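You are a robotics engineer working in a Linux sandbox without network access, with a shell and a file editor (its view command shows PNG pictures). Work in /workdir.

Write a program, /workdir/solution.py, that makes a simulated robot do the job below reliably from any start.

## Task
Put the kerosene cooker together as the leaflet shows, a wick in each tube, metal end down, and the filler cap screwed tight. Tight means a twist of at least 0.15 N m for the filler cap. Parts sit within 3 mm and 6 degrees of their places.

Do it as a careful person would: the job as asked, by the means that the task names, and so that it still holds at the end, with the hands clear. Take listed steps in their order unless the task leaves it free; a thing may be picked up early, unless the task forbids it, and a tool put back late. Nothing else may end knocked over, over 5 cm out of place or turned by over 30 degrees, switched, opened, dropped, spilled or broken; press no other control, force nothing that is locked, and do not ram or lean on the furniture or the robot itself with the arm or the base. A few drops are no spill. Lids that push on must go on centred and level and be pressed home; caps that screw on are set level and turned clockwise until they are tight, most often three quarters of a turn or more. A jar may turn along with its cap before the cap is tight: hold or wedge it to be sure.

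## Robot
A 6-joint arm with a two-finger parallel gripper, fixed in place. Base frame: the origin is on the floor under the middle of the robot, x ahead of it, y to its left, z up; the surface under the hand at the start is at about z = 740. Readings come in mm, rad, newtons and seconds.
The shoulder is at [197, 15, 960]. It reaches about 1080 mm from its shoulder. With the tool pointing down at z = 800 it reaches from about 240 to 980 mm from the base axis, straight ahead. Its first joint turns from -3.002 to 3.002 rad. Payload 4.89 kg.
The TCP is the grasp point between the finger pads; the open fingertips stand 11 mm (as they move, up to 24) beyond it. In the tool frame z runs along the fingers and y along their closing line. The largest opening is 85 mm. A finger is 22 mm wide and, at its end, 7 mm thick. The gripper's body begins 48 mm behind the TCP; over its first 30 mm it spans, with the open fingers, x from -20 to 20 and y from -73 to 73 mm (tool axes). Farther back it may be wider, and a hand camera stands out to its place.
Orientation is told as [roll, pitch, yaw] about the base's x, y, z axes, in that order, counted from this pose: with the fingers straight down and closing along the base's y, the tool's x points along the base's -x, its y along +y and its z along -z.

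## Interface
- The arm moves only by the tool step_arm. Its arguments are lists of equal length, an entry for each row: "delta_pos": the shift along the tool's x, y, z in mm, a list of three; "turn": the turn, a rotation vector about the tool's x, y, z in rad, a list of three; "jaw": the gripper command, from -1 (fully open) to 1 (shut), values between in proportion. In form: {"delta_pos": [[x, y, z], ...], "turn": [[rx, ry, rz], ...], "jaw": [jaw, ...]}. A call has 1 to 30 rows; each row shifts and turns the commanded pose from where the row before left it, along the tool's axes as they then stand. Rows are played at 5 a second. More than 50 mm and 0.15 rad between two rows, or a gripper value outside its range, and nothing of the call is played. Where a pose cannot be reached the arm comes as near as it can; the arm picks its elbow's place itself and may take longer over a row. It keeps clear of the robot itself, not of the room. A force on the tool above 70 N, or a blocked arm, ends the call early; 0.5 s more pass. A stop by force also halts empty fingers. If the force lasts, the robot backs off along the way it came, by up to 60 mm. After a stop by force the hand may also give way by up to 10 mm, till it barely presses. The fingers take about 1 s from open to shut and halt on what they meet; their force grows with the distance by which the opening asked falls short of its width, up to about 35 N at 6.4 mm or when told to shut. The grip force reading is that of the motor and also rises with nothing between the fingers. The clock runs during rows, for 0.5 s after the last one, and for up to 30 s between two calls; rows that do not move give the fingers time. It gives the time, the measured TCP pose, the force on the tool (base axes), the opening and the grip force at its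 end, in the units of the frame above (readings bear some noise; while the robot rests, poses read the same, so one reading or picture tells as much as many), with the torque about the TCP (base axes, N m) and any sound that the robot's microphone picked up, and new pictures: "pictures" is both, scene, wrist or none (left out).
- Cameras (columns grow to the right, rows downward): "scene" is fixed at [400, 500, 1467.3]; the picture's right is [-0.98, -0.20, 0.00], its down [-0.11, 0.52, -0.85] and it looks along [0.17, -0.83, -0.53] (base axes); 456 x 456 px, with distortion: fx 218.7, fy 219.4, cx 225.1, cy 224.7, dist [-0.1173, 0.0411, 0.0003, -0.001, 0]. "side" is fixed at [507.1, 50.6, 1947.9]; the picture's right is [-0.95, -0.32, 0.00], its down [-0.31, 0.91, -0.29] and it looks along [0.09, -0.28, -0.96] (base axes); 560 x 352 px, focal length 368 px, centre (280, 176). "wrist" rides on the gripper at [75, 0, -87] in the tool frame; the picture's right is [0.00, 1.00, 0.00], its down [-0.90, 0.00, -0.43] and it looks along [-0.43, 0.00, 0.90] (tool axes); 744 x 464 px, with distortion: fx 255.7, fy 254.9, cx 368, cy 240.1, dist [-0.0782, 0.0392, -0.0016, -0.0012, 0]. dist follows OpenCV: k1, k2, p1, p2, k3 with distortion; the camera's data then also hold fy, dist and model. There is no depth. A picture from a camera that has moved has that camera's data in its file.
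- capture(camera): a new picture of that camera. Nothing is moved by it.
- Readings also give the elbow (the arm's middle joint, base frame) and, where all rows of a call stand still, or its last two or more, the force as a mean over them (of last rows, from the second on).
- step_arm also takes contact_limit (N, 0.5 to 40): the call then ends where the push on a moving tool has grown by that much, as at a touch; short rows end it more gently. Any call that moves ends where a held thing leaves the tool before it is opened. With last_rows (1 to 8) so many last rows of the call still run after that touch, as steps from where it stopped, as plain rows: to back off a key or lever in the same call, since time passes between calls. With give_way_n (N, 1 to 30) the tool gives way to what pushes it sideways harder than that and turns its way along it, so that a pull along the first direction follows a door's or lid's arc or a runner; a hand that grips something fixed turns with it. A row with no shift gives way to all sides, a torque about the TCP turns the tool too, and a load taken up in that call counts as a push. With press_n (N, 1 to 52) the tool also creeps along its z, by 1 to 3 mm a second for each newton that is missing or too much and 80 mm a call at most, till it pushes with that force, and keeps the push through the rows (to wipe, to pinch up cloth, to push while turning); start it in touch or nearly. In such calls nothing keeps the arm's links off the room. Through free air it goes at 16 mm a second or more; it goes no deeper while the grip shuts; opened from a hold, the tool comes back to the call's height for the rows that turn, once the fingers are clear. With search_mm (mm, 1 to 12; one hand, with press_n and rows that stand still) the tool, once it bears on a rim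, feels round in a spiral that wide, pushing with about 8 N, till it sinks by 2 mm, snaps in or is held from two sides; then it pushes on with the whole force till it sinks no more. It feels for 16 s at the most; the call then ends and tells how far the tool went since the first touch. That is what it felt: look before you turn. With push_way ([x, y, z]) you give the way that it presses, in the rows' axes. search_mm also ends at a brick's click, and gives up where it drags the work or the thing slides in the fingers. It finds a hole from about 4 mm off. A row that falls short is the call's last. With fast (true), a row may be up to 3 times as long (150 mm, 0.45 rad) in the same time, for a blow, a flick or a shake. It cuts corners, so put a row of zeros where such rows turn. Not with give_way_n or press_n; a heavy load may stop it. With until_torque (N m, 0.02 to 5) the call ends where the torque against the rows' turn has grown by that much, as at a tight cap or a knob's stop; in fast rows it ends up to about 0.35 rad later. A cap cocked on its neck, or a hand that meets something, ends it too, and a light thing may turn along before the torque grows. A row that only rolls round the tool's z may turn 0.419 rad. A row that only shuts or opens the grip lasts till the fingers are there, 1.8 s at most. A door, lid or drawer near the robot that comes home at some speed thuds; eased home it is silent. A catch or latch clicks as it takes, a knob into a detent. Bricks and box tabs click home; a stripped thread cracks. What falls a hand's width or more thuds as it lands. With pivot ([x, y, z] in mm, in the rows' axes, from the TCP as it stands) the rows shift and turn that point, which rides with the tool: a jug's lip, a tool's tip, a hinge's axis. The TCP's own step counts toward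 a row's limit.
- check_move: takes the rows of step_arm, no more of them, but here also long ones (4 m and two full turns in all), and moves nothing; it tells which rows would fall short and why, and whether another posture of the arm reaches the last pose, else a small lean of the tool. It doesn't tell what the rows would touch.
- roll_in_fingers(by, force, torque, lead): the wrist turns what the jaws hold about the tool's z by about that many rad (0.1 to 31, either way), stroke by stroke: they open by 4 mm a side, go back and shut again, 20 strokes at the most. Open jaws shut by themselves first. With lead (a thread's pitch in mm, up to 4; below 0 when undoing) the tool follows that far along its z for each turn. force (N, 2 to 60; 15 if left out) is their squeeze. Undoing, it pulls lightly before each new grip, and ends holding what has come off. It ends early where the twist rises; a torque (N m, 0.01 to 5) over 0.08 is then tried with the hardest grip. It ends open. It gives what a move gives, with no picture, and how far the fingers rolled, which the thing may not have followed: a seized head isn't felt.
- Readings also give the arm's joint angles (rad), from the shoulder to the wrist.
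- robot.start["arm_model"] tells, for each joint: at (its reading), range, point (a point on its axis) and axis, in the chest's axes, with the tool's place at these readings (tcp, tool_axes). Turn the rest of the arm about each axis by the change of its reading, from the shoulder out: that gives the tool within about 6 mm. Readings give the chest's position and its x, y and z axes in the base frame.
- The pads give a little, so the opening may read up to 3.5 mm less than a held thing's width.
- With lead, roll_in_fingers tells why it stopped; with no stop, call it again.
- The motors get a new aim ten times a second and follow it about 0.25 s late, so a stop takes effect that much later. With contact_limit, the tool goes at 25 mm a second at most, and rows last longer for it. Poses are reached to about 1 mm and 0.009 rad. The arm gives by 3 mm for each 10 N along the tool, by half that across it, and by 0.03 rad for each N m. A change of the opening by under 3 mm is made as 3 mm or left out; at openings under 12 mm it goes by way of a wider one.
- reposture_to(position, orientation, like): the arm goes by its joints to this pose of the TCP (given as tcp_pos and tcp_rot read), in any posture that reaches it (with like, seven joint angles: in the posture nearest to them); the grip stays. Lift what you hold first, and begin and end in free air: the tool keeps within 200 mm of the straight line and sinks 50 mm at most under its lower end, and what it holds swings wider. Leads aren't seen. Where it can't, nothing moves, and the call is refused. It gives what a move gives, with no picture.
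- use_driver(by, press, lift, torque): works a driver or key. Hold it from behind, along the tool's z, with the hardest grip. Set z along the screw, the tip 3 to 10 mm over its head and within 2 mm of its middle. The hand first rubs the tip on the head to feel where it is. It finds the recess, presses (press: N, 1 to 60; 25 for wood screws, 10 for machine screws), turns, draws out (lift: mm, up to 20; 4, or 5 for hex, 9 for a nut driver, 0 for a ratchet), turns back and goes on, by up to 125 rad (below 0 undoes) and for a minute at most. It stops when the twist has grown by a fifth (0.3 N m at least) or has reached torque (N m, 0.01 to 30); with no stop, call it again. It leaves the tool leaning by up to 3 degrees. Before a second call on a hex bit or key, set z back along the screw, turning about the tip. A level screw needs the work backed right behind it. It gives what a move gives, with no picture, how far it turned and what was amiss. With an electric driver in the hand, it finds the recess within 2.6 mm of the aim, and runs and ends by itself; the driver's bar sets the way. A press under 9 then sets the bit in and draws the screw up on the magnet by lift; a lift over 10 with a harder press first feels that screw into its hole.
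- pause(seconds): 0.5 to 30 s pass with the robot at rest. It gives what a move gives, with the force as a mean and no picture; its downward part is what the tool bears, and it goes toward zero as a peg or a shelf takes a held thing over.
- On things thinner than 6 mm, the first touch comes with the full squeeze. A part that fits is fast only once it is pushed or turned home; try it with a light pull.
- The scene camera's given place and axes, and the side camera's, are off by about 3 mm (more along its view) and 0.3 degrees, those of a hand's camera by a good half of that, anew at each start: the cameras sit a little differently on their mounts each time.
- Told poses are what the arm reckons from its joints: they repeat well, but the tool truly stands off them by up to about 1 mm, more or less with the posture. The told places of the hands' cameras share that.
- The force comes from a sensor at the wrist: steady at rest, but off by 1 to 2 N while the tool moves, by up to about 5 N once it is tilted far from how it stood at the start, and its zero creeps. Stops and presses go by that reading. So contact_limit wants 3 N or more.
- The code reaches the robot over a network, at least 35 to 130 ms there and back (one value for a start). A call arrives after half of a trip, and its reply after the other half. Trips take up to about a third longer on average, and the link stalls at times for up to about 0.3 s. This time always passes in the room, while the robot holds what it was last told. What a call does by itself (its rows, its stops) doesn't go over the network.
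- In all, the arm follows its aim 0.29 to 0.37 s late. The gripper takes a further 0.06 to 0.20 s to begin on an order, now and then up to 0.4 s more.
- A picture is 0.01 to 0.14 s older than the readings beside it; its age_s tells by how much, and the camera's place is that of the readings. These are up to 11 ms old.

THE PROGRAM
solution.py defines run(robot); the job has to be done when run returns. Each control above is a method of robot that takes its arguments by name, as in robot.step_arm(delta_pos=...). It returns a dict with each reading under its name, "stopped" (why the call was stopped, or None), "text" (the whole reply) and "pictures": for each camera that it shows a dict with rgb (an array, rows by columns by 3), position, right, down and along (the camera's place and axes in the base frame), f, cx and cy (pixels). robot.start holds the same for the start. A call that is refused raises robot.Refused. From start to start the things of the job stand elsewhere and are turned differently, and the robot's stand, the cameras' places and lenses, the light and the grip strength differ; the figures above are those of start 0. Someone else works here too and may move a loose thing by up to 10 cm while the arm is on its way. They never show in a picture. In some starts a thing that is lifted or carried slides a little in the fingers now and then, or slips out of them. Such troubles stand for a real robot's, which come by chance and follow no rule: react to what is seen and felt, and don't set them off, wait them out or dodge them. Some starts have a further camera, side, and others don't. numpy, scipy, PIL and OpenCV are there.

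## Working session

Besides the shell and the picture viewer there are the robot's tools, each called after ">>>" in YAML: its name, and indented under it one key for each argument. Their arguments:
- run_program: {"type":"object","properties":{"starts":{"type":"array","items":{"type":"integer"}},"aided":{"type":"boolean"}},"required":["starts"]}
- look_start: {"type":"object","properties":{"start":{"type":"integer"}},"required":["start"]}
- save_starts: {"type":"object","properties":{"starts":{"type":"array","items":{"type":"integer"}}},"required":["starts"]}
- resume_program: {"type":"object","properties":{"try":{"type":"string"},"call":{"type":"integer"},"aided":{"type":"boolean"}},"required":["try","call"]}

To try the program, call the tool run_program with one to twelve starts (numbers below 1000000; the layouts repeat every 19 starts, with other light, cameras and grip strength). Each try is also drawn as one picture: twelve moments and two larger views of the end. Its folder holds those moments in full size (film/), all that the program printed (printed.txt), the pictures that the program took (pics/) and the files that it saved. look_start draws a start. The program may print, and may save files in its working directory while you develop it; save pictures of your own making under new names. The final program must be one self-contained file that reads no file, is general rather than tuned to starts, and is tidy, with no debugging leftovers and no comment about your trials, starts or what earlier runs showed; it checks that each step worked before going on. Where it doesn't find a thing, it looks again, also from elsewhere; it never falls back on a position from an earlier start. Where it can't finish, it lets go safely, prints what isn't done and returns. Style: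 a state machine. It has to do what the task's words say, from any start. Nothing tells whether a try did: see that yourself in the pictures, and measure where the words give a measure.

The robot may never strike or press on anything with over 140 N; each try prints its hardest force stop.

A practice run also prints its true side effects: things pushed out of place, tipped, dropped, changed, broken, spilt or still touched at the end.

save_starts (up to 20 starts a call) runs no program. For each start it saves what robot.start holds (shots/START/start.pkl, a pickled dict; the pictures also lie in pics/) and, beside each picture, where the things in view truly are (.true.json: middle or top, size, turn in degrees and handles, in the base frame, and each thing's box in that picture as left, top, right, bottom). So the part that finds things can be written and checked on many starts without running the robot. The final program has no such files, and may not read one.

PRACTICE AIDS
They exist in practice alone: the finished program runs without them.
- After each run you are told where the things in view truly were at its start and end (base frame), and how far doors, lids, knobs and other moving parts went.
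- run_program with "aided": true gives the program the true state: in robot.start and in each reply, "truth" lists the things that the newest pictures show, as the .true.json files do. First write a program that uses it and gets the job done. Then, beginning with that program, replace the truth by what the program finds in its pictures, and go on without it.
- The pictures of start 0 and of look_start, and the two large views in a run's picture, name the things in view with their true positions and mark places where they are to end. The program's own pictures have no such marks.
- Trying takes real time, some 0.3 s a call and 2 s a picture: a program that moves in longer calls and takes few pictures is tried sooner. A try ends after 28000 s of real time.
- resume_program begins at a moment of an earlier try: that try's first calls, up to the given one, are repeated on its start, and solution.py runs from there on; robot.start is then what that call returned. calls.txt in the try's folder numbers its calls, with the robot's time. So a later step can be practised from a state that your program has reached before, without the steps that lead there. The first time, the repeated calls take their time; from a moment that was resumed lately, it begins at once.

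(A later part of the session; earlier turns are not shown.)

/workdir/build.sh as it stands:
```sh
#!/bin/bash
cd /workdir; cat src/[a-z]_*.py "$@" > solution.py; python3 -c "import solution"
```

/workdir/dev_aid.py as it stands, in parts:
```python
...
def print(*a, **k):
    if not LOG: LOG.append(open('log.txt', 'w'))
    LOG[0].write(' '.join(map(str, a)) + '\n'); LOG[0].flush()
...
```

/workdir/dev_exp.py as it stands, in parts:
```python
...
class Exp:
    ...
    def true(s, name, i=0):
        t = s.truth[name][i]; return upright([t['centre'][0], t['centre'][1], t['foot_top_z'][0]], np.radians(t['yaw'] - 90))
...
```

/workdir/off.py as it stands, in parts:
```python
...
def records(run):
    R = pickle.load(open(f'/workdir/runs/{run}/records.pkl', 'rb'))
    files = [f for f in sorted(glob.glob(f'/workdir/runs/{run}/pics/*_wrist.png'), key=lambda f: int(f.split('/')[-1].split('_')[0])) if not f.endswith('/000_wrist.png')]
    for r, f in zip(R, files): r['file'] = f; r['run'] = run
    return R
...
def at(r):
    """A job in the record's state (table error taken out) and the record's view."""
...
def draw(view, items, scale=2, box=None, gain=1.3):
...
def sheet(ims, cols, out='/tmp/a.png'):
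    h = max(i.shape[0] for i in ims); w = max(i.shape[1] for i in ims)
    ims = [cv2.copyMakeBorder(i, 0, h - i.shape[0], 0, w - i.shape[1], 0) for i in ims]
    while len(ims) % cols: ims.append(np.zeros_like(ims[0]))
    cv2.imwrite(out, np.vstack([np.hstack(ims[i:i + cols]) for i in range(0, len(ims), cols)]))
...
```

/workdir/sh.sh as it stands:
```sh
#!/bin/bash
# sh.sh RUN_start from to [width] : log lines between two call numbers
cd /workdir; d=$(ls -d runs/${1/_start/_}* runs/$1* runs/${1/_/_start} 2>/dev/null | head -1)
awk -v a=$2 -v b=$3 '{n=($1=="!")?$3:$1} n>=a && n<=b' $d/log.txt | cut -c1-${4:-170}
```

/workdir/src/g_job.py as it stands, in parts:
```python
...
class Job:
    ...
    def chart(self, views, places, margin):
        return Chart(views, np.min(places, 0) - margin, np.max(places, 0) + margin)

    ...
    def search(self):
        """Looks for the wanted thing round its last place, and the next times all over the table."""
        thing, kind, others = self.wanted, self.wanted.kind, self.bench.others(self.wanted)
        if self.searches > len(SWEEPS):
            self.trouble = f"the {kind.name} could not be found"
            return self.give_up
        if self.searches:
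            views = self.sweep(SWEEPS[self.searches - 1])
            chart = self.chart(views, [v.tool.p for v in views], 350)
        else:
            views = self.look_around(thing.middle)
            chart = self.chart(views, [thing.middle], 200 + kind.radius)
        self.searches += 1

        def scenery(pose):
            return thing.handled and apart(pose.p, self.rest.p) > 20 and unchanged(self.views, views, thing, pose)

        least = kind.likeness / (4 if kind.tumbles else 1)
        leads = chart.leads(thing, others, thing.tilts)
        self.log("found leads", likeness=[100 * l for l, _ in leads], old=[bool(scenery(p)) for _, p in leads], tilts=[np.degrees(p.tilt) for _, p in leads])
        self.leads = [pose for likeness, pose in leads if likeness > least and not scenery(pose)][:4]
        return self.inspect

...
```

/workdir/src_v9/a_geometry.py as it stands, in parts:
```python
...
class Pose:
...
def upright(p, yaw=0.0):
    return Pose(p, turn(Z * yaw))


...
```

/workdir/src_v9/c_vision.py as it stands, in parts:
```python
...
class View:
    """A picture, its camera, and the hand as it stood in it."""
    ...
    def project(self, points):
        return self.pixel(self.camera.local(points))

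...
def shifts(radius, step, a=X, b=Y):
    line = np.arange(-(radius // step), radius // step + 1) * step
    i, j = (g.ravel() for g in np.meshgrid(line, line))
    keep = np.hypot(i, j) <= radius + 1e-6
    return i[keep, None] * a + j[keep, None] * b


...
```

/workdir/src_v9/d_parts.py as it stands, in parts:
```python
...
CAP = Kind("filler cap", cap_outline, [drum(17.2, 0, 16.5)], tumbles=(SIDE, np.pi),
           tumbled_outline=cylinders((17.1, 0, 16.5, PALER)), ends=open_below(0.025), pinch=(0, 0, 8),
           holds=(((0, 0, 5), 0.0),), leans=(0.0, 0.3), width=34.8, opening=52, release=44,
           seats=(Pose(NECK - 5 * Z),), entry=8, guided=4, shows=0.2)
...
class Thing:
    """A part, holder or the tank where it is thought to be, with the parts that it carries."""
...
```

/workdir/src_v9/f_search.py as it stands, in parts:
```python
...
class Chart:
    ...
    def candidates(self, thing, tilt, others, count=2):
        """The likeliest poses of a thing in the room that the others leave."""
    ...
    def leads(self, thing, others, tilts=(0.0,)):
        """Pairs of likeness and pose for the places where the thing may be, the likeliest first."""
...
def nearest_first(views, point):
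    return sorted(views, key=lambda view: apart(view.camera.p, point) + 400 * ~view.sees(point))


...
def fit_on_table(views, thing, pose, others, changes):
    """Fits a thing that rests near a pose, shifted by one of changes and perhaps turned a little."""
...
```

```bash
cd /workdir && cat src/c_vision.py; grep -n '\*=' src/*.py
```

```text
# ---------------------------------------------------------------- fitting outlines to pictures

# How the colour changes across an edge, going outward; ANY takes a change of any kind.
ANY = np.zeros(3)
LIGHTER = np.full(3, 1 / 3)
REDDER = np.array([0.8, -0.8, 0.0])
YELLOWER = np.array([0.5, 0.5, -1.0])
PALER = np.array([-0.3, -0.3, 1.0])


class View:
    """A picture, its camera, and the hand as it stood in it."""

    def __init__(self, picture, mount, tool, opening):
        self.rgb = np.asarray(picture["rgb"])
        axes = np.array([picture["right"], picture["down"], picture["along"]], float).T
        self.told = Pose(picture["position"], turn(turn_vector(axes)))
        self.camera = self.told * mount
        self.focal = np.array([picture["f"], picture.get("fy", picture["f"])])
        self.centre = np.array([picture["cx"], picture["cy"]])
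        self.lens = np.array(picture.get("dist", np.zeros(5)), float)
        self.tool, self.opening = tool, opening
        self._smoothed = {}

    def pixel(self, q):
        """Where points given in the camera's frame appear."""
        depth = np.maximum(q[..., 2], 1.0)
        x, y = np.clip(q[..., 0] / depth, -3, 3), np.clip(q[..., 1] / depth, -3, 3)
        k1, k2, p1, p2, k3 = self.lens
        r2 = x * x + y * y
        gain = 1 + r2 * (k1 + r2 * (k2 + r2 * k3))
        return np.stack([x * gain + 2 * p1 * x * y + p2 * (r2 + 2 * x * x),
                         y * gain + 2 * p2 * x * y + p1 * (r2 + 2 * y * y)], -1) * self.focal + self.centre

    def project(self, points):
        return self.pixel(self.camera.local(points))

    def sees(self, points, blockers=()):
        """Whether points are in the picture and hidden neither by the hand nor by blockers."""
        uv = self.project(points)
        size = np.array(self.rgb.shape[1::-1])
        clear = np.all((uv > 4) & (uv < size - 5), axis=-1)
        boxes = [(low - 1, high + 1) for low, high in hand_boxes(self.opening)]
        clear &= ~in_boxes(self.tool.local(self.camera.p), self.tool.local(points), boxes)
        for thing in blockers:
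            clear &= ~in_drums(thing.pose.local(self.camera.p), thing.pose.local(points), thing.kind.drums)
        return clear

    def free_pixels(self):
        """1 where the picture shows something else than the hand, 0 elsewhere."""
        free = np.pad(np.ones(np.subtract(self.rgb.shape[:2], 8), np.uint8), 4)
        for low, high in hand_boxes(self.opening)[:-1]:
            cloud = np.stack(np.meshgrid(*np.linspace(low - 2, high + 2, 4).T), -1).reshape(-1, 3)
            uv = np.clip(self.project(self.tool.at(cloud)), -2000, 2000).astype(np.int32)
            cv2.fillConvexPoly(free, cv2.convexHull(uv), 0)
        return free

    def colours(self, uv, blur=0.6):
        if blur not in self._smoothed:
            self._smoothed[blur] = cv2.GaussianBlur(np.float32(self.rgb), (0, 0), blur)
        flat = uv.reshape(-1, 2).astype(np.float32)
        grid = np.pad(flat, ((0, -len(flat) % 512), (0, 0))).reshape(-1, 512, 2)
        values = cv2.remap(self._smoothed[blur], grid, None, cv2.INTER_LINEAR,
                           borderMode=cv2.BORDER_REPLICATE)
        return values.reshape(-1, 3)[:len(flat)].reshape(uv.shape[:-1] + (3,))

    def shades(self, points, blockers):
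        """The colours of the points that are in sight; none unless most of them are."""
        seen = self.sees(points, blockers)
        return self.colours(self.project(points), 1.0)[seen & (seen.mean() > 0.6)]


class Sketch:
    """Collects the edges of a part that show from one eye point, in the part's frame."""

    def __init__(self, eye):
        self.eye = eye
        self.pieces = []

    def add(self, points, along, outward, tint, side=0):
        """side 1 keeps the edges of faces turned to the eye, -1 those of faces turned away."""
        rows = np.stack(np.broadcast_arrays(points, along, outward, tint), axis=1)
        facing = ((self.eye - rows[:, 0]) * rows[:, 2]).sum(1)
        self.pieces.append(rows[side * facing >= 0])

    def rim(self, radius, z, tint, side=0, at=(0, 0, 0), count=18):
        angles = np.linspace(0, 2 * np.pi, int(np.clip(radius * 2.5, count, 120)), endpoint=False)
        out = heading(angles)
        self.add(np.add(at, z * Z) + radius * out, heading(angles + np.pi / 2), out, tint, side)

    def flanks(self, radius, bottom, top, tint, taper=0.0, spacing=3.0):
        """The two sides of a cylinder, or of a cone whose radius changes by taper per mm of height."""
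        distance = apart(self.eye, Z)
        across = radius + taper * (self.eye[2] - bottom)
        if distance > abs(across) + 12:
            heights = np.linspace(bottom, top, int(max(3, (top - bottom) / spacing)))[:, None]
            for sign in (-1, 1):
                out = heading(bearing(self.eye) + sign * np.arccos(across / distance))
                self.add(heights * Z + (radius + taper * (heights - bottom)) * out, Z + taper * out, out, tint)

    def cylinder(self, radius, bottom, top, tint):
        """A cylinder about the axis, from whatever side."""
        self.flanks(radius, bottom + 1, top - 1, tint)
        angles = np.linspace(0, 2 * np.pi, int(np.clip(radius * 2.5, 18, 120)), endpoint=False)
        out, along = heading(angles), heading(angles + np.pi / 2)
        for z, end in ((bottom, -Z), (top, Z)):
            sight = self.eye - z * Z - radius * out
            side_shows, end_shows = (sight * out).sum(1) > 0, sight @ end > 0
            for edge, change in ((side_shows ^ end_shows, tint), (side_shows & end_shows, ANY)):
                self.add(z * Z + radius * out[edge], along[edge], out[edge] + end, change)

    def line(self, start, end, outward, tint, side=0):
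        count = int(max(3, np.linalg.norm(end - start) / 2.5))
        self.add(np.linspace(start, end, count), unit(end - start), outward, tint, side)


class Edges:
    """The visible edge points of a thing at a pose, as one view shows them."""

    def __init__(self, view, thing, pose, blockers=()):
        rows = thing.edges(pose, view.camera.p)
        rows = rows[view.sees(pose.at(rows[:, 0]), blockers)]
        self.view, self.local, self.tint = view, rows[:, 0], rows[:, 3]
        self.points = pose.at(self.local)
        self.uv = view.project(self.points)
        along, outward = (view.project(pose.at(self.local + 0.1 * rows[:, k])) - self.uv for k in (1, 2))
        self.along = unit(along + 1e-12)
        self.normal = self.along[:, ::-1] * [1, -1]
        self.normal *= np.where((outward * self.normal).sum(1) < 0, -1, 1)[:, None]

    def contrast(self, change):
        """Colour changes (..., point, rgb) weighed by what each edge should show."""
        return np.where(self.tint.any(axis=1), (change * self.tint).sum(-1),
                        np.linalg.norm(change, axis=-1) / 1.7)

    def search(self, reach):
        """Offset (pixels, along the normal) and weight of the best edge near each point."""
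        steps = np.arange(-reach - 1, reach + 1.01, 0.5)
        uv = self.uv + steps[:, None, None] * self.normal
        profile = sum(self.view.colours(uv + k * self.along) for k in (-0.8, 0, 0.8)) / 3
        slope, places = self.contrast(profile[2:] - profile[:-2]), steps[1:-1]
        peak = (slope[1:-1] >= slope[:-2]) & (slope[1:-1] >= slope[2:])
        nearness = np.exp(-0.5 * (places[1:-1, None] / reach) ** 2)
        best = np.argmax(peak * slope[1:-1] * nearness, axis=0)
        index = np.arange(len(best))
        a, b, c = (slope[best + k, index] for k in range(3))
        offset = places[best + 1] + 0.25 * np.clip((a - c) / np.minimum(a - 2 * b + c, -1e-6), -2, 2)
        return offset, peak[best, index] * np.clip((b - 2) / 8, 0, 1)

    def slopes(self):
        """Change of each point's offset with its place in the camera's frame."""
        q = self.view.camera.local(self.points)
        return q, np.stack([((self.view.pixel(q + 0.01 * e) - self.uv) * self.normal).sum(1) / 0.01
                            for e in (X, Y, Z)], axis=1)


def scan(views, thing, pose, changes, blockers=(), blur=1.0):
    """Edge evidence, from 0 to 1, for a thing at pose shifted by each of changes."""
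    total, count = np.zeros(len(changes)), 0
    for view in views:
        edges = Edges(view, thing, pose, blockers)
        if len(edges.uv):
            uv = view.project(edges.points + changes[:, None])
            across = edges.normal * max(1.0, blur)
            contrast = edges.contrast(view.colours(uv + across, blur) - view.colours(uv - across, blur))
            total += (contrast / (np.abs(contrast) + 12)).sum(1)
            count += len(edges.uv)
    return total / max(count, 8)


def shifts(radius, step, a=X, b=Y):
    line = np.arange(-(radius // step), radius // step + 1) * step
    i, j = (g.ravel() for g in np.meshgrid(line, line))
    keep = np.hypot(i, j) <= radius + 1e-6
    return i[keep, None] * a + j[keep, None] * b


class Fit:
    """Fits a thing's pose, and if asked the camera's mount, to the edges in some views.

    slack is how far the pose may be off, as shifts along and turns about the axes of
    the frame about (the thing's own if left out).
    """

    def __init__(self, views, thing, pose, slack, blockers=(), reaches=(4, 3, 2, 1.5),
                 about=None, mount=None, mount_slack=(0,) * 6):
        about = about or pose
        self.pose, self.mount, self.quality, self.count = pose, mount, 0.0, 0
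        self.spread = np.array(slack, float)
        prior = 1 / np.maximum(np.concatenate([slack, mount_slack]), 1e-6) ** 2
        change = np.zeros(12)
        for reach in reaches:
            rows, offsets, weights = [], [], []
            for view in views:
                edges = Edges(view, thing, self.pose, blockers)
                if len(edges.uv):
                    q, by_camera = edges.slopes()
                    by_part = by_camera @ view.camera.R.T @ about.R
                    rows.append(np.hstack([by_part, np.cross(about.local(edges.points), by_part),
                                           -by_camera, -np.cross(q, by_camera)]))
                    offset, weight = edges.search(reach)
                    offsets.append(offset)
                    weights.append(weight)
            if not rows:
                return
            rows, offsets, weights = np.vstack(rows), np.concatenate(offsets), np.concatenate(weights)
            step = np.zeros(12)
            for _ in range(6):
                trust = weights / (1 + ((offsets - rows @ step) / (0.35 * reach)) ** 2)
                normal = (rows.T * trust) @ rows + np.diag(prior)
                step = np.linalg.solve(normal, (rows.T * trust) @ offsets - prior * change)
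            change += step
            moved = about * Pose(change[:3], turn(change[3:6])) * about.inv() * pose
            self.pose = Pose(moved.p, turn(turn_vector(moved.R)))
            if mount is not None:
                self.mount = mount * Pose(change[6:9], turn(change[9:]))
                for view in views:
                    view.camera = view.told * self.mount
        self.count = len(weights)
        agreeing = weights * (np.abs(offsets - rows @ step) < 0.9)
        self.quality = agreeing.sum() / max(self.count, 20 * len(views))
        self.spread = np.sqrt(np.diag(np.linalg.inv(normal)))[:6]


src/c_vision.py:129:        self.normal *= np.where((outward * self.normal).sum(1) < 0, -1, 1)[:, None]
```

```bash
cd /workdir && ./sh.sh 033_start229 0 60 190; echo ...; grep -n "slipped out" -B3 -A16 runs/033_start229/log.txt | cut -c1-190 | head -40
```

```text
  27   52.6 calibrate q 0.91 n 2646 sx 0.1 d [-0.2  0.7  0. ] r [ 0.1  0.  -0. ] | true-fit [ 0.8 -1.1 -0.5] tilt 0 (0.1) z [740.0, 843.0]
  27   52.6 found top ring at [934.4 -97.8 740. ]
  27   52.6 found wick holder at [ 570.5 -164.9  740. ]
  27   52.6 found leg holder at [802.3  45.3 740. ]
  27   52.6 found heat shield at [ 311.8 -554.   740. ]
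  27   52.6 found grate at [ 439.5 -733.6  740. ]
  27   52.6 found outer sleeve at [ 396.3 -409.1  740. ]
  27   52.6 found inner sleeve at [ 464. -498.  740.]
  27   52.6 found filler cap at [ 482.1 -348.7  740. ]
  27   52.6 found strainer at [ 283.7 -421.9  740. ]
  27   52.6 choose strainer cost 259.75 lean 0.0 roll -0.84
  30   87.4 locate q 0.70 n 51 sx 0.2 d [0. 0. 0.] r [-0. -0.  0.] | true-fit [ 0.3 -1.1 -0.5] tilt 0 (0.0) z [740.0, 769.0]
  34   93.0 down p [ 282.7 -421.   786.5] F [0.7, 0.1, 0.0] w 41.6 g 0.1 err [-1.   0.9 -0.3]
  35   94.7 shut p [ 282.7 -421.   786.5] F [0.7, 0.4, 0.4] w 24.7 g 39.9
  36   96.2 carry cost 238.48 roll -0.02
  39  105.5 in hand q 0.68 n 41 sx 0.4 d [0.  0.8 0.1] r [-0.  -0.  -0.1] | true-fit [ 0.  -1.4  0.6] tilt 0 (0.1) z [854.0, 883.0]
  39  105.5 tank q 0.75 n 391 sx 0.1 d [-0.2  0.2 -0. ] r [-0.  -0.   0.1] | true-fit [ 1.  -1.4 -0.5] tilt 0 (0.0) z [740.0, 843.0]
  43  109.5 in hand q 0.67 n 41 sx 0.4 d [-0.3  0.2 -0. ] r [ 0.2 -0.   0. ] | true-fit [ 0.2 -1.4 -0.2] tilt 0 (0.2) z [845.0, 874.0]
  43  109.5 tank q 0.71 n 381 sx 0.1 d [0.2 0.1 0. ] r [-0.  0.  0.] | true-fit [ 0.9 -1.5 -0.5] tilt 0 (0.0) z [740.0, 843.0]
  45  114.4 lowered p [ 748.4 -327.1  863.8] F [0.3, -0.7, 1.1] w 24.7 g 39.7 off [ 0.2 -0.1  3.2]
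  46  114.4 tank q 0.58 n 302 sx 0.1 d [-0.4 -0.3  0. ] r [ 0.  0. -0.] | true-fit [ 1.2 -1.2 -0.5] tilt 0 (0.0) z [740.0, 843.0]
  46  114.4 confirm p [ 748.4 -327.1  863.8] F [0.3, -0.7, 1.1] w 24.7 g 39.7 off [0.3 0.3 3.2] tilt 0.25
  49  117.3 tank q 0.68 n 401 sx 0.1 d [ 0.1 -0.1  0. ] r [-0. -0.  0.] | true-fit [ 1.2 -1.2 -0.5] tilt 0 (0.0) z [740.0, 843.0]
  49  117.3 check q 0.65 n 51 sx 0.5 d [-0.3 -0.1  0.1] r [-0.  -0.1  0. ] | true-fit [ 0.4 -1.5 -0.6] tilt 0 (0.1) z [814.0, 843.0]
  49  117.3 choose filler cap cost 263.9 lean 0.0 roll 1.33
  52  129.9 locate q 0.75 n 66 sx 0.2 d [ 0.8 -0.6 -0. ] r [ 0. -0.  0.]
  56  135.7 down p [ 483.6 -349.6  768.5] F [-0.1, 0.2, 0.5] w 52.8 g 0.0 err [ 0.7 -0.2  0.5]
  57  137.4 shut p [ 483.6 -349.7  768.6] F [0.3, 0.1, 0.7] w 34.8 g 39.6
  58  138.9 carry cost 249.88 roll -0.72
...
62- 106  282.4 carry cost 288.77 roll 0.93
63-   ! call 107 step_arm stopped in row 13: the held thing left the tool; the commanded pose is now the measured one
64-   ! sound 107 thud, thud
65: 107  285.9 !! the wick slipped out p [ 596.9 -264.2 1005.3] F [0.4, 0.0, -0.1] w 0.0 g 31.8
66- 114  300.8 !! a step failed (UFuncTypeError(<ufunc 'multiply'>, 'same_kind', dtype('float64'), dtype('bool'), 2)) p [ 597.1 -263.7 1039.8] F [0.2, 0.8, 0.2] w 23.9 g 0.1
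67- 114  300.8 choose wick cost 291.12 lean 0.0 roll 0.07
68- 118  313.5 down p [ 597.  -264.8 1004.7] F [0.7, 0.8, 0.2] w 23.9 g 0.0 err [ 0.2 -0.3 -0.5]
69- 119  315.0 shut p [ 597.  -264.8 1004.7] F [0.0, 0.5, 0.5] w 0.0 g 32.1
70- 121  317.6 !! the fingers missed the wick p [ 596.6 -264.6 1035.2] F [0.0, -0.2, -0.3] w 23.9 g 0.0
71- 130  335.0 retake q 0.89 n 60 sx 1.0 d [-13.3 -26.8   0.1] r [7.4 3.5 0.4] | true-fit [ 2.4 -5.6  0.3] tilt 0 (8.2) z [795.0, 857.0]
72- 136  355.2 !! a step failed (UFuncTypeError(<ufunc 'multiply'>, 'same_kind', dtype('float64'), dtype('bool'), 2)) p [ 716.9 -388.2 1040.2] F [0.6, 0.3, 0.3] w 23.9 g 0.1
73- 136  355.2 choose wick cost 574.22 lean 0.0 roll 0.93
74- 140  371.3 down p [ 716.8 -388.4  869.9] F [0.2, -0.8, 0.7] w 23.9 g 0.1 err [-0.2 -0.7 -0.3]
75- 141  372.9 shut p [ 716.8 -388.4  869.9] F [0.2, -0.7, 0.6] w 0.0 g 32.7
76- 143  375.5 !! the fingers missed the wick p [ 716.5 -388.1  900.8] F [1.1, -0.5, 0.3] w 23.9 g 0.0
77- 152  392.0 retake q 0.83 n 55 sx 1.1 d [-13.5 -26.6  -0.2] r [7.7 3.7 0.4] | true-fit [ 2.5 -5.6  0.6] tilt 0 (8.5) z [795.0, 857.0]
78- 158  412.6 !! a step failed (UFuncTypeError(<ufunc 'multiply'>, 'same_kind', dtype('float64'), dtype('bool'), 2)) p [ 717.1 -388.2 1040.7] F [0.4, -1.0, -0.6] w 23.9 g 0.1
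79- 158  412.6 choose wick cost 574.22 lean 0.0 roll 0.93
80- 164  430.9 down p [ 717.6 -387.7  870.4] F [0.6, -0.8, 0.2] w 23.9 g 0.1 err [ 0.6 -0.   0.2]
81- 165  432.4 shut p [ 717.6 -387.7  870.4] F [0.3, -0.5, 0.5] w 0.0 g 32.2
```

```bash
cd /workdir && python3 -c "
import numpy as np
try: np.round([True, False], 2)
except Exception as e: print(repr(e))"; sed -i 's/old=\[bool(scenery(p))/old=[int(scenery(p))/' src/g_job.py; grep -n "calibrate" runs/033_start228/log.txt | cut -c1-170; n=$(grep -n "did not go in" runs/033_start228/log.txt | head -1 | cut -d: -f1); sed -n "$((n-10)),$((n+45))p" runs/033_start228/log.txt | grep -v " tank q" | cut -c1-175; grep '!!' runs/033_start228/log.txt | cut -c1-90
```

```text
UFuncTypeError(<ufunc 'multiply'>, 'same_kind', dtype('float64'), dtype('bool'), 2)
1:  27   53.1 calibrate q 0.87 n 2632 sx 0.1 d [2.4 1.  0. ] r [0.  0.1 0.1] | true-fit [ 1.   0.6 -0.5] tilt 0 (0.1) z [740.0, 843.0]
  92  274.2 in hand q 0.47 n 32 sx 0.7 d [ 1.3 -0.2 -0. ] r [ 0.2  0.2 -0. ] | true-fit [ 1.8 -1.4 -0. ] tilt 0 (0.1) z [857.0, 919.0]
  94  276.2 in hand q 0.63 n 37 sx 0.6 d [ 4.3 -0.2 -0. ] r [-0.1 -0.   0.1] | true-fit [ 4.6 -3.9 -0.2] tilt 0 (0.0) z [840.0, 902.0]
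  99  281.2 in hand q 0.70 n 41 sx 0.5 d [ 2.1 -0.5  0.2] r [ 0.3 -0.8  0.1] | true-fit [ 6.5 -4.8 -0.3] tilt 4 (0.9) z [840.0, 903.0]
 102  285.2 lowered p [ 774.9 -385.9  914.5] F [0.5, -0.2, -0.3] w 10.0 g 34.9 off [ 0.2 -0.4 44.5]
 103  287.6 lowered p [ 774.9 -385.4  899.5] F [-0.2, 1.2, 0.8] w 10.0 g 35.2 off [ 0.4  0.1 29.4]
 104  287.6 confirm p [ 774.9 -385.4  899.5] F [-0.2, 1.2, 0.8] w 10.0 g 35.2 off [ 0.9  0.1 29.4] tilt 0.75
 104  287.6 !! the wick did not go in p [ 774.9 -385.4  899.5] F [-0.2, 1.2, 0.8] w 10.0 g 35.2
 106  289.3 in hand q 0.63 n 33 sx 0.6 d [-1.2  0.4 -0.3] r [-0.4  0.6 -0. ] | true-fit [  2.6  -1.7 -11.8] tilt 10 (0.6) z [839.0, 902.0]
 111  294.6 in hand q 0.47 n 35 sx 0.8 d [ 1.7  0.2 -0. ] r [-0.1  0.2  0.1] | true-fit [  4.6  -3.  -11.5] tilt 7 (0.6) z [829.0, 892.0]
 115  299.9 lowered p [ 775.3 -385.4  899.7] F [-0.1, 0.4, -0.2] w 10.0 g 34.5 off [ 1.1  0.3 41.5]
 116  301.1 lowered p [ 775.4 -385.7  899.5] F [0.0, 0.8, 0.7] w 10.0 g 34.7 off [ 1.5  0.1 41.3]
   ! call 117 step_arm stopped in row 3: it sank and bears again, or is held from two sides; the commanded pose is now the measured o
 117  308.1 searched p [ 772.2 -383.5  894.5] F [0.1, 0.3, 0.5] w 10.0 g 35.1 off [-2.1 -0.3 36.3] text stopped in row 3: it sank and bears again, or is held from two sides; t
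 118  308.1 confirm p [ 772.2 -383.5  894.5] F [0.1, 0.3, 0.5] w 10.0 g 35.1 off [-2.  -0.3 36.3] tilt 0.65
 118  308.1 !! the wick did not go in p [ 772.2 -383.5  894.5] F [0.1, 0.3, 0.5] w 10.0 g 35.1
 120  309.8 in hand q 0.69 n 36 sx 0.4 d [ 4.4  0.3 -0.1] r [0.4 0.6 0.1] | true-fit [  8.3  -6.2 -15.7] tilt 6 (0.0) z [833.0, 896.0]
 124  313.9 in hand q 0.63 n 54 sx 0.6 d [ 1.4 -0.7 -0.2] r [ 1.   0.2 -0. ] | true-fit [  6.1  -5.  -15.7] tilt 14 (1.0) z [826.0, 889.0]
 128  318.7 lowered p [ 777.4 -389.2  900.1] F [-4.8, 3.6, 3.1] w 10.0 g 35.2 off [-0.1 -0.8 46.7]
 129  320.0 lowered p [ 777.4 -389.3  900.4] F [-3.2, 2.8, 0.9] w 10.0 g 34.3 off [-0.1 -0.7 47. ]
 130  320.0 confirm p [ 777.4 -389.3  900.4] F [-3.2, 2.8, 0.9] w 10.0 g 34.3 off [-0.2 -0.9 47. ] tilt 0.29
 130  320.0 !! the wick did not go in p [ 777.4 -389.3  900.4] F [-3.2, 2.8, 0.9] w 10.0 g 34.3
 132  321.6 in hand q 0.75 n 55 sx 0.4 d [ 0.9 -0.   0.2] r [-0.  -0.5  0.3] | true-fit [ 7.7 -6.  -9.6] tilt 14 (1.0) z [839.0, 902.0]
 137  326.8 in hand q 0.69 n 55 sx 0.4 d [-0.7 -0.2  0.1] r [ 0.2 -0.5  0.3] | true-fit [ 7.8 -5.6 -9.5] tilt 13 (0.9) z [831.0, 894.0]
 139  329.7 lowered p [ 777.5 -388.7  901.5] F [0.8, -1.7, -0.1] w 10.0 g 34.7 off [-2.6 -0.4 41.9]
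 140  331.1 lowered p [ 776.9 -388.4  900.8] F [0.4, -0.1, 0.0] w 10.0 g 34.9 off [-3.1 -0.6 41.2]
   ! call 141 step_arm stopped in row 3: it sank and bears again, or is held from two sides; the commanded pose is now the measured o
 141  348.1 searched p [ 770.2 -382.3  869.6] F [0.9, 0.5, 0.8] w 9.7 g 34.7 off [-13.4  -0.5  10.3] text stopped in row 3: it sank and bears again, or is held from two sides;
 142  348.1 confirm p [ 770.2 -382.3  869.6] F [0.9, 0.5, 0.8] w 9.7 g 34.7 off [-13.1  -0.7  10.3] tilt 0.83
 145  351.3 check q 0.67 n 32 sx 0.8 d [0.2 0.1 0.1] r [-0.1  0.1 -0. ] | true-fit [ 1.1  0.6 -0.1] tilt 0 (0.2) z [795.0, 857.0]
 145  351.3 choose wick cost 303.48 lean 0.0 roll -1.04
 148  362.7 locate q 0.63 n 44 sx 1.1 d [-0.4  0.  -0. ] r [-0.3 -0.4 -0. ] | true-fit [1.1 0.3 0. ] tilt 0 (0.5) z [746.0, 808.0]
 150  366.2 down p [ 688.9 -126.6  821.1] F [0.7, -0.1, 0.4] w 23.5 g 0.0 err [ 0.3  0.4 -0.1]
 151  367.8 shut p [ 688.9 -126.6  821.1] F [0.8, 0.2, 0.6] w 10.0 g 34.8
 152  369.3 carry cost 300.29 roll 1.26
 155  379.8 in hand q 0.65 n 37 sx 0.6 d [-0.8 -0.5 -0. ] r [-0.2  0.3 -0. ] | true-fit [0.5 0.3 0.7] tilt 0 (0.5) z [867.0, 929.0]
 157  382.2 in hand q 0.54 n 35 sx 0.5 d [ 0.4  0.2 -0.1] r [ 0.   0.1 -0. ] | true-fit [ 0.1 -0.2  0.2] tilt 0 (0.4) z [841.0, 903.0]
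 159  388.3 lowered p [ 746.2 -407.   869.9] F [0.9, 0.1, 0.6] w 10.0 g 35.0 off [-0.1 -0.1 -0.1]
 160  388.3 confirm p [ 746.2 -407.   869.9] F [0.9, 0.1, 0.6] w 10.0 g 35.0 off [ 0.3 -0.  -0.1] tilt 0.2
 104  287.6 !! the wick did not go in p [ 774.9 -385.4  899.5] F [-0.2, 1.2, 0.8] w 10.0 g
 118  308.1 !! the wick did not go in p [ 772.2 -383.5  894.5] F [0.1, 0.3, 0.5] w 10.0 g 
 130  320.0 !! the wick did not go in p [ 777.4 -389.3  900.4] F [-3.2, 2.8, 0.9] w 10.0 g
 183  431.3 !! the wick did not go in p [ 761.3 -350.6  911.9] F [0.7, 0.3, 0.1] w 10.0 g 
 192  454.1 !! the wick did not sit straight p [ 760.8 -345.7  869.3] F [1.0, -0.2, 2.1] w
 200  462.6 !! the wick did not go in p [ 762.2 -349.4  910.8] F [0.9, 0.1, 1.0] w 9.7 g 3
```

```bash
cd /workdir && python3 - <<'EOF'
import glob, cv2, numpy as np, json
d='runs/032_start229/pics'
fs=sorted(glob.glob(d+'/*_wrist.png'), key=lambda f:int(f.split('/')[-1].split('_')[0]))
print([f.split('/')[-1].split('_')[0] for f in fs][:40])
ims=[]
for f in [fs[1], fs[2]]+fs[13:20]:
    im=cv2.imread(f); im=(255*(im/255)**0.8).astype(np.uint8); im=cv2.resize(im,None,fx=.66,fy=.66,interpolation=cv2.INTER_AREA)
    cv2.putText(im,f.split('/')[-1],(4,14),0,.5,(0,255,0)); ims.append(im)
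cv2.imwrite('/tmp/a.png',np.vstack([np.hstack(ims[i:i+3]) for i in range(0,9,3)]))
EOF
sed -n 25,62p runs/032_start229/calls.txt | paste - - - -
```

```text
['000', '004', '006', '009', '011', '014', '016', '019', '021', '024', '027', '029', '032', '034', '039', '050', '052', '055', '060', '064', '068', '072', '079', '081', '083', '087', '091', '095', '099', '106', '108', '110', '114', '118', '121', '126', '129', '131', '135', '141']
25 48.2 s capture	26 52.5 s step_arm	27 52.5 s capture	28 79.7 s step_arm
29 86.1 s step_arm	30 86.2 s capture	31 87.3 s step_arm	32 88.4 s step_arm
33 89.5 s step_arm	34 90.7 s step_arm	35 91.7 s step_arm	36 92.8 s step_arm
37 93.9 s step_arm	38 99.8 s step_arm	39 99.9 s capture	40 104.0 s step_arm
41 104.0 s capture	42 108.0 s step_arm	43 108.0 s capture	44 115.8 s step_arm
45 122.6 s step_arm	46 122.6 s capture	47 127.2 s step_arm	48 134.0 s step_arm
49 134.1 s capture	50 138.8 s step_arm	51 145.6 s step_arm	52 145.6 s capture
53 150.6 s step_arm	54 157.6 s step_arm	55 157.6 s capture	56 158.8 s step_arm
57 159.8 s step_arm	58 160.9 s step_arm	59 162.1 s step_arm	60 168.0 s step_arm
61 168.0 s capture	62 172.0 s step_arm		
```

View /tmp/a.png

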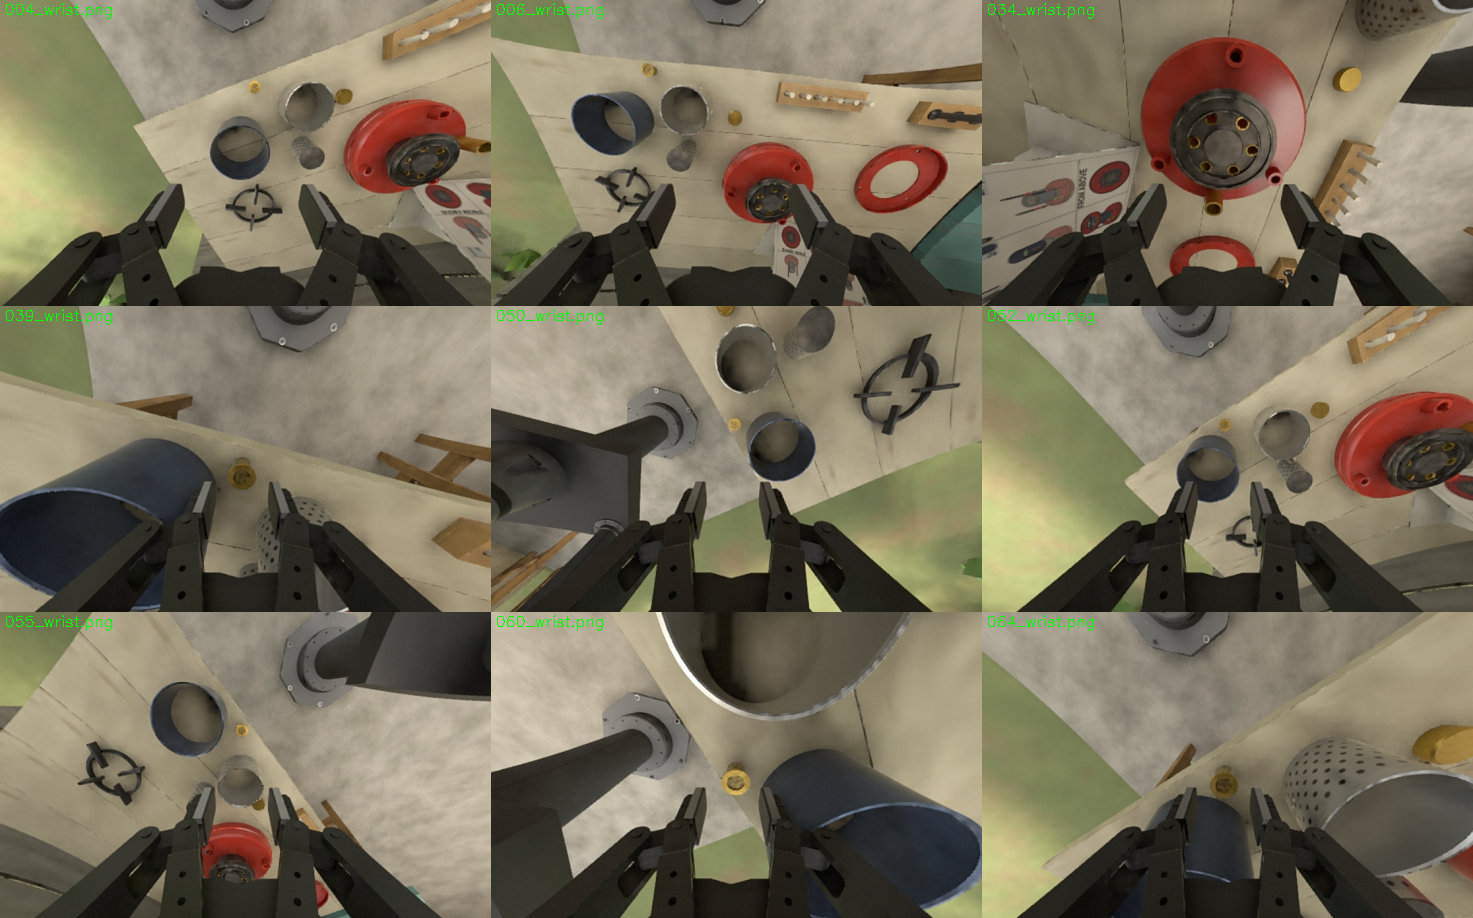

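```bash
cd /workdir && ./build.sh dev.py && sed -n 1,215p src/d_parts.py
```

```text
# ---------------------------------------------------------------- the parts

TABLE = 740.0
TUBES = [36 * heading(np.radians(30 + 60 * k)) + 96 * Z for k in range(6)]
SOCKETS = [100 * heading(np.radians(60 + 120 * k)) + 75 * Z for k in range(3)]
NECK = np.array([98.0, 0.0, 100.0])
RING_HOLES = [100 * heading(np.radians(60 + 120 * k)) for k in range(3)]
ROUND = 36
SIDE = np.pi / 2


def tank_outline(sketch):
    sketch.rim(121.5, 48.5, -REDDER, side=-1)
    sketch.rim(66, 95, REDDER)
    sketch.rim(10.2, 0, LIGHTER, at=NECK)
    sketch.rim(13.5, 0, ANY, side=-1, at=NECK)
    for socket in SOCKETS:
        sketch.rim(6.9, 0, X, at=socket)
    for tube in TUBES:
        sketch.rim(8, 0.5, -YELLOWER, at=tube)
        sketch.rim(5.55, -0.3, Y, at=tube)


def strainer_outline(sketch):
    sketch.rim(12.8, 29, ANY, side=-1)
    sketch.rim(12.9, 27.2, -YELLOWER, side=1)
    sketch.rim(7.9, 29, ANY)


def cap_outline(sketch):
    sketch.rim(16.4, 17, -YELLOWER, side=-1)
    sketch.rim(16.1, 17, ANY, side=1)
    sketch.rim(16.9, 0.3, -YELLOWER, side=1)
    sketch.flanks(17.1, 2, 14, -YELLOWER)


def wick_outline(sketch):
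    sketch.rim(4.9, 62, -Z, side=-1)
    sketch.rim(4.9, 62, ANY, side=1)
    sketch.rim(4.9, 12.5, -LIGHTER, side=1)
    sketch.flanks(4.8, 14, 60, ANY)


def inner_outline(sketch):
    sketch.rim(28, 80.2, ANY, side=-1)
    sketch.rim(28, 78.7, ANY, side=1)


def outer_outline(sketch):
    sketch.rim(48.9, 80, ANY)
    sketch.rim(46.6, 80, LIGHTER)
    sketch.rim(46.6, 0.3, ANY, side=-1)
    sketch.flanks(49, 4, 70, ANY)


def shield_outline(sketch):
    sketch.rim(63.8, 89.7, ANY)
    sketch.rim(61.6, 90, ANY, side=1)
    sketch.rim(64, 0, ANY, side=1)
    sketch.rim(61.4, 0.5, ANY, side=-1)


def leg_outline(sketch):
    sketch.rim(6.8, 142.3, ANY)
    sketch.rim(6.5, 142, ANY, side=1, count=50)
    sketch.rim(11.9, 19.5, ANY)
    sketch.flanks(6.5, 32, 138, ANY)
    sketch.rim(4, 142, ANY, side=1, count=30)
    sketch.flanks(4, 142.5, 149.5, ANY, spacing=0.6)
    sketch.flanks(4, 150, 155.5, ANY, taper=-0.46, spacing=0.6)
    sketch.rim(1.5, 155.5, ANY, side=-1, count=10)


def ring_outline(sketch):
    sketch.rim(68, 3, REDDER, side=1)
    sketch.rim(68, 1, REDDER, side=-1)
    sketch.rim(117.2, 18, -REDDER, side=-1)
    sketch.rim(117.2, 0, -REDDER, side=1)
    for hole in RING_HOLES:
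        sketch.rim(5, 3, REDDER, at=hole)


def grate_outline(sketch):
    for radius, tint, top_side in ((67, X, -1), (60, ANY, 1)):
        sketch.rim(radius, 10.6, tint, side=top_side)
        sketch.rim(radius, 0, tint, side=-top_side)
    for k in range(4):
        along, across = heading(k * np.pi / 2), heading((k + 1) * np.pi / 2)
        for z, side in ((28, -1), (11.5, 1)):
            for sign in (-1, 1):
                face = z * Z + sign * 3.5 * across
                sketch.line(face + 28 * along, face + 54 * along, sign * across, X, side)
                sketch.line(face + 72 * along, face + 85 * along, sign * across, X, side)
            for sign, radius in ((-1, 25.5), (1, 87.7)):
                end = z * Z + radius * along
                sketch.line(end - 2 * across, end + 2 * across, sign * along, X, side)


def block_outline(length, width, height):
    def outline(sketch):
        for out, along, reach, span in ((X, Y, length, width), (Y, X, width, length)):
            for sign in (-1, 1):
                for z, side in ((height, -1), (0, 1)):
                    middle = sign * reach / 2 * out + z * Z
                    sketch.line(middle - (span / 2 - 2) * along, middle + (span / 2 - 2) * along,
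                                sign * out, -YELLOWER, side)
    return outline


def cylinders(*pieces):
    """The outline of a part that lies on its side or stands on its head."""
    def outline(sketch):
        for piece in pieces:
            sketch.cylinder(*piece)
    return outline


def open_below(mottle):
    """Votes on whether a hollow part is the right way round: only its inside is more finely mottled than that."""
    def votes(view, kind, pose, blockers):
        line = np.linspace(-0.8, 0.8, 41) * kind.radius
        square = line[:, None, None] * X + line[:, None] * Y
        disc = apart(square, Z) < 0.75 * kind.radius
        for z, end in ((0, -1), (kind.height, 1)):
            points = pose.at(square + z * Z)
            faces_eye = end * unit(view.camera.p - pose.at(z * Z)) @ pose.R[:, 2] > 0.08
            if faces_eye and view.sees(points[disc], blockers).mean() > 0.95:
                grey = view.colours(view.project(points)).mean(-1)
                fine = cv2.GaussianBlur(grey, (0, 0), 0.8) - cv2.GaussianBlur(grey, (0, 0), 2.5)
                yield end * np.log(mottle * grey[disc].mean() / (fine[disc].std() + 1e-3)) / 0.4
    return votes


def steel_below(view, kind, pose, blockers):
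    """Votes on whether a wick is the right way round: its metal end is bluer than its middle."""
    near = kind.radius * heading(bearing(pose.local(view.camera.p)))
    foot, middle, head = (view.shades(pose.at(near + np.arange(z, z + 7)[:, None] * Z), blockers)
                          for z in (3, 28, 52))
    for rgb, sign in ((foot, 1), (head, -1)):
        if len(rgb) and len(middle):
            yield sign * ((unit(middle.mean(0)) - unit(rgb.mean(0))) @ YELLOWER - 0.025) / 0.025


@dataclass(eq=False)
class Kind:
    """What is known of a kind of part: its looks and bulk, how to hold it, where it goes."""
    name: str
    outline: object
    drums: list
    turns: int = ROUND          # the turns about its axis in which it looks the same
    likeness: float = 0.16      # the least evidence on which a search takes something for it
    sway: float = 0.0           # how far it may lean where it stands
    tumbles: tuple = ()         # the tilts at which it can come to rest after a fall
    tumbled_outline: object = None
    ends: object = None         # tells its ends apart, where its outline hardly does
    pinch: tuple = ()           # where it is held to be stood up again
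    holds: tuple = ()           # (place of the fingertips, yaw of the tool) in its frame
    leans: tuple = (0.0,)       # leans of the tool with which it may be held
    width: float = 0.0          # between the fingers
    opening: float = 0.0        # to take it
    release: float = 0.0        # to let it go
    seats: tuple = ()           # its places in the tank's frame
    entry: float = 0.0          # from this height over its seat on, it may touch something
    guided: float = 0.0         # from this height down, it can only slide home
    shows: float = 0.45         # the least quality of a fit to it in its seat
    mouth: tuple = ()           # radius, height and tint of the hole's rim that it then covers

    @property
    def height(self):
        return max(d[3] for d in self.drums)

    @property
    def radius(self):
        return max(np.linalg.norm(d[0]) + d[1] for d in self.drums)

    @property
    def oblong(self):
        return self.turns == 2

    def resting(self, tilt, place, yaw):
        """Its pose on the table with its middle over a place and its axis tilted toward a bearing."""
        R = turn(Z * yaw) @ turn(Y * tilt)
        p = place - self.height / 2 * R[:, 2]
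        return Pose([*p[:2], TABLE - (self.points() @ R[2]).min()], R)

    def grips(self):
        """Pairs of lean and tool pose in the part's frame."""
        for tips, yaw in self.holds:
            for lean in self.leans:
                axes = pointing(yaw, lean)
                yield lean, Pose(tips - axes[:, 2] * tip_reach(self.width), axes)

    def turning_grips(self, tilt):
        """Grips on the fallen part, each with the tilt at which it can be set down.

        The tool leans one way to take it and the other way to set it down, which gives it
        a quarter turn. The grips that leave its tilt as it is only move it to a better place.
        """
        flipped, pinch = tilt > 2.5, np.array(self.pinch, float)
        if flipped:
            pinch[2] = self.height - pinch[2]
        turned = self.tumbles[0] if flipped else 0.0
        ways = [(turned, pointing(yaw, lean)) for yaw, lean in ((0, 0.62 - SIDE), (0, 0.78 - SIDE), (np.pi, 0.62))]
        if not pinch[1]:
            sways = (0,) if flipped or self.width < 20 else (0, -0.3, 0.3)
            ways += [(tilt, turn(X * sway) @ pointing(yaw, lean))
                     for sway, lean, yaw in product(sways, (0, -0.35, 0.35), (0, np.pi))]
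        for new_tilt, axes in ways:
            rests = [self.resting(t, np.zeros(3), 0.0) for t in (tilt, new_tilt)]
            axes = rests[0].R.T @ axes
            tips = (pinch if flipped or new_tilt < tilt else self.height / 2 * Z) + 9 * axes[:, 2]
            for rest in rests:
                lowest = rest.at(tips)[2] - np.abs(rest.R[2] @ axes) @ (11, self.width / 2 + 12, 0)
                tips = tips + max(TABLE + 1.5 - lowest, 0) * rest.R[2]
            yield Pose(tips - axes[:, 2] * tip_reach(self.width), axes), new_tilt
```

```bash
cd /workdir && cat > t_cap.py <<'EOF'
from off import *
R = records('033_start231')
j, _ = at(R[-1])
views = []
for r in R:
    if r['by'] == 'look_from':
        pic = dict(r['pic'], rgb=cv2.imread(r['file'])[..., ::-1].copy())
        views.append(View(pic, j.mount, Pose(*r['tool']), r['width']))
print(len(views), [t.kind.name for t in j.bench.things])
sw = views[:8] + views[13:]
cap = Thing(CAP); true = upright(np.array([878, -181, 740.]), 0)
for vs in (views[:8], sw):
    ch = j.chart(vs, [v.tool.p for v in vs], 350)
    print([(round(float(e), 3), p.p.round()) for e, p in ch.candidates(cap, 0.0, j.bench.things, 5)])
    print([(round(float(l), 3), p.p.round()) for l, p in ch.leads(cap, j.bench.things)], CAP.likeness)
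ims = []
for v in nearest_first(sw, true.at(8 * Z))[:8]:
    u = v.project(true.at(8 * Z)); box = (u[0] - 35, u[1] - 35, u[0] + 35, u[1] + 35)
    f = fit_on_table([v], cap, true, j.bench.things, shifts(4, 1)); print(round(f.quality, 2), f.count, end='; ')
    ims.append(draw(v, [(cap, f.pose, [])], 4, box))
sheet(ims, 4)
EOF
python3 t_cap.py
```

```text
24 ['tank', 'top ring', 'wick holder', 'wick', 'wick', 'wick', 'wick', 'wick', 'wick', 'leg holder', 'leg', 'leg', 'leg', 'heat shield', 'grate', 'outer sleeve', 'inner sleeve', 'strainer']
[(0.373, array([ 876., -178.,  740.])), (0.223, array([ 182., -384.,  740.])), (0.19, array([ 476., -518.,  740.])), (0.189, array([ 436., -512.,  740.])), (0.187, array([ 196., -368.,  740.]))]
[(0.085, array([ 879., -179.,  740.])), (0.008, array([ 184., -385.,  740.]))] 0.16
[(0.424, array([ 877., -177.,  740.])), (0.21, array([ 185., -381.,  740.])), (0.192, array([ 437., -513.,  740.])), (0.188, array([ 491., -537.,  740.])), (0.186, array([ 429., -585.,  740.]))]
[(0.11, array([ 879., -179.,  740.])), (0.018, array([ 186., -385.,  740.]))] 0.16
0.38 68; 0.33 69; 0.25 68; 0.28 68; 0.39 70; 0.34 69; 0.31 68; 0.39 69; 
```

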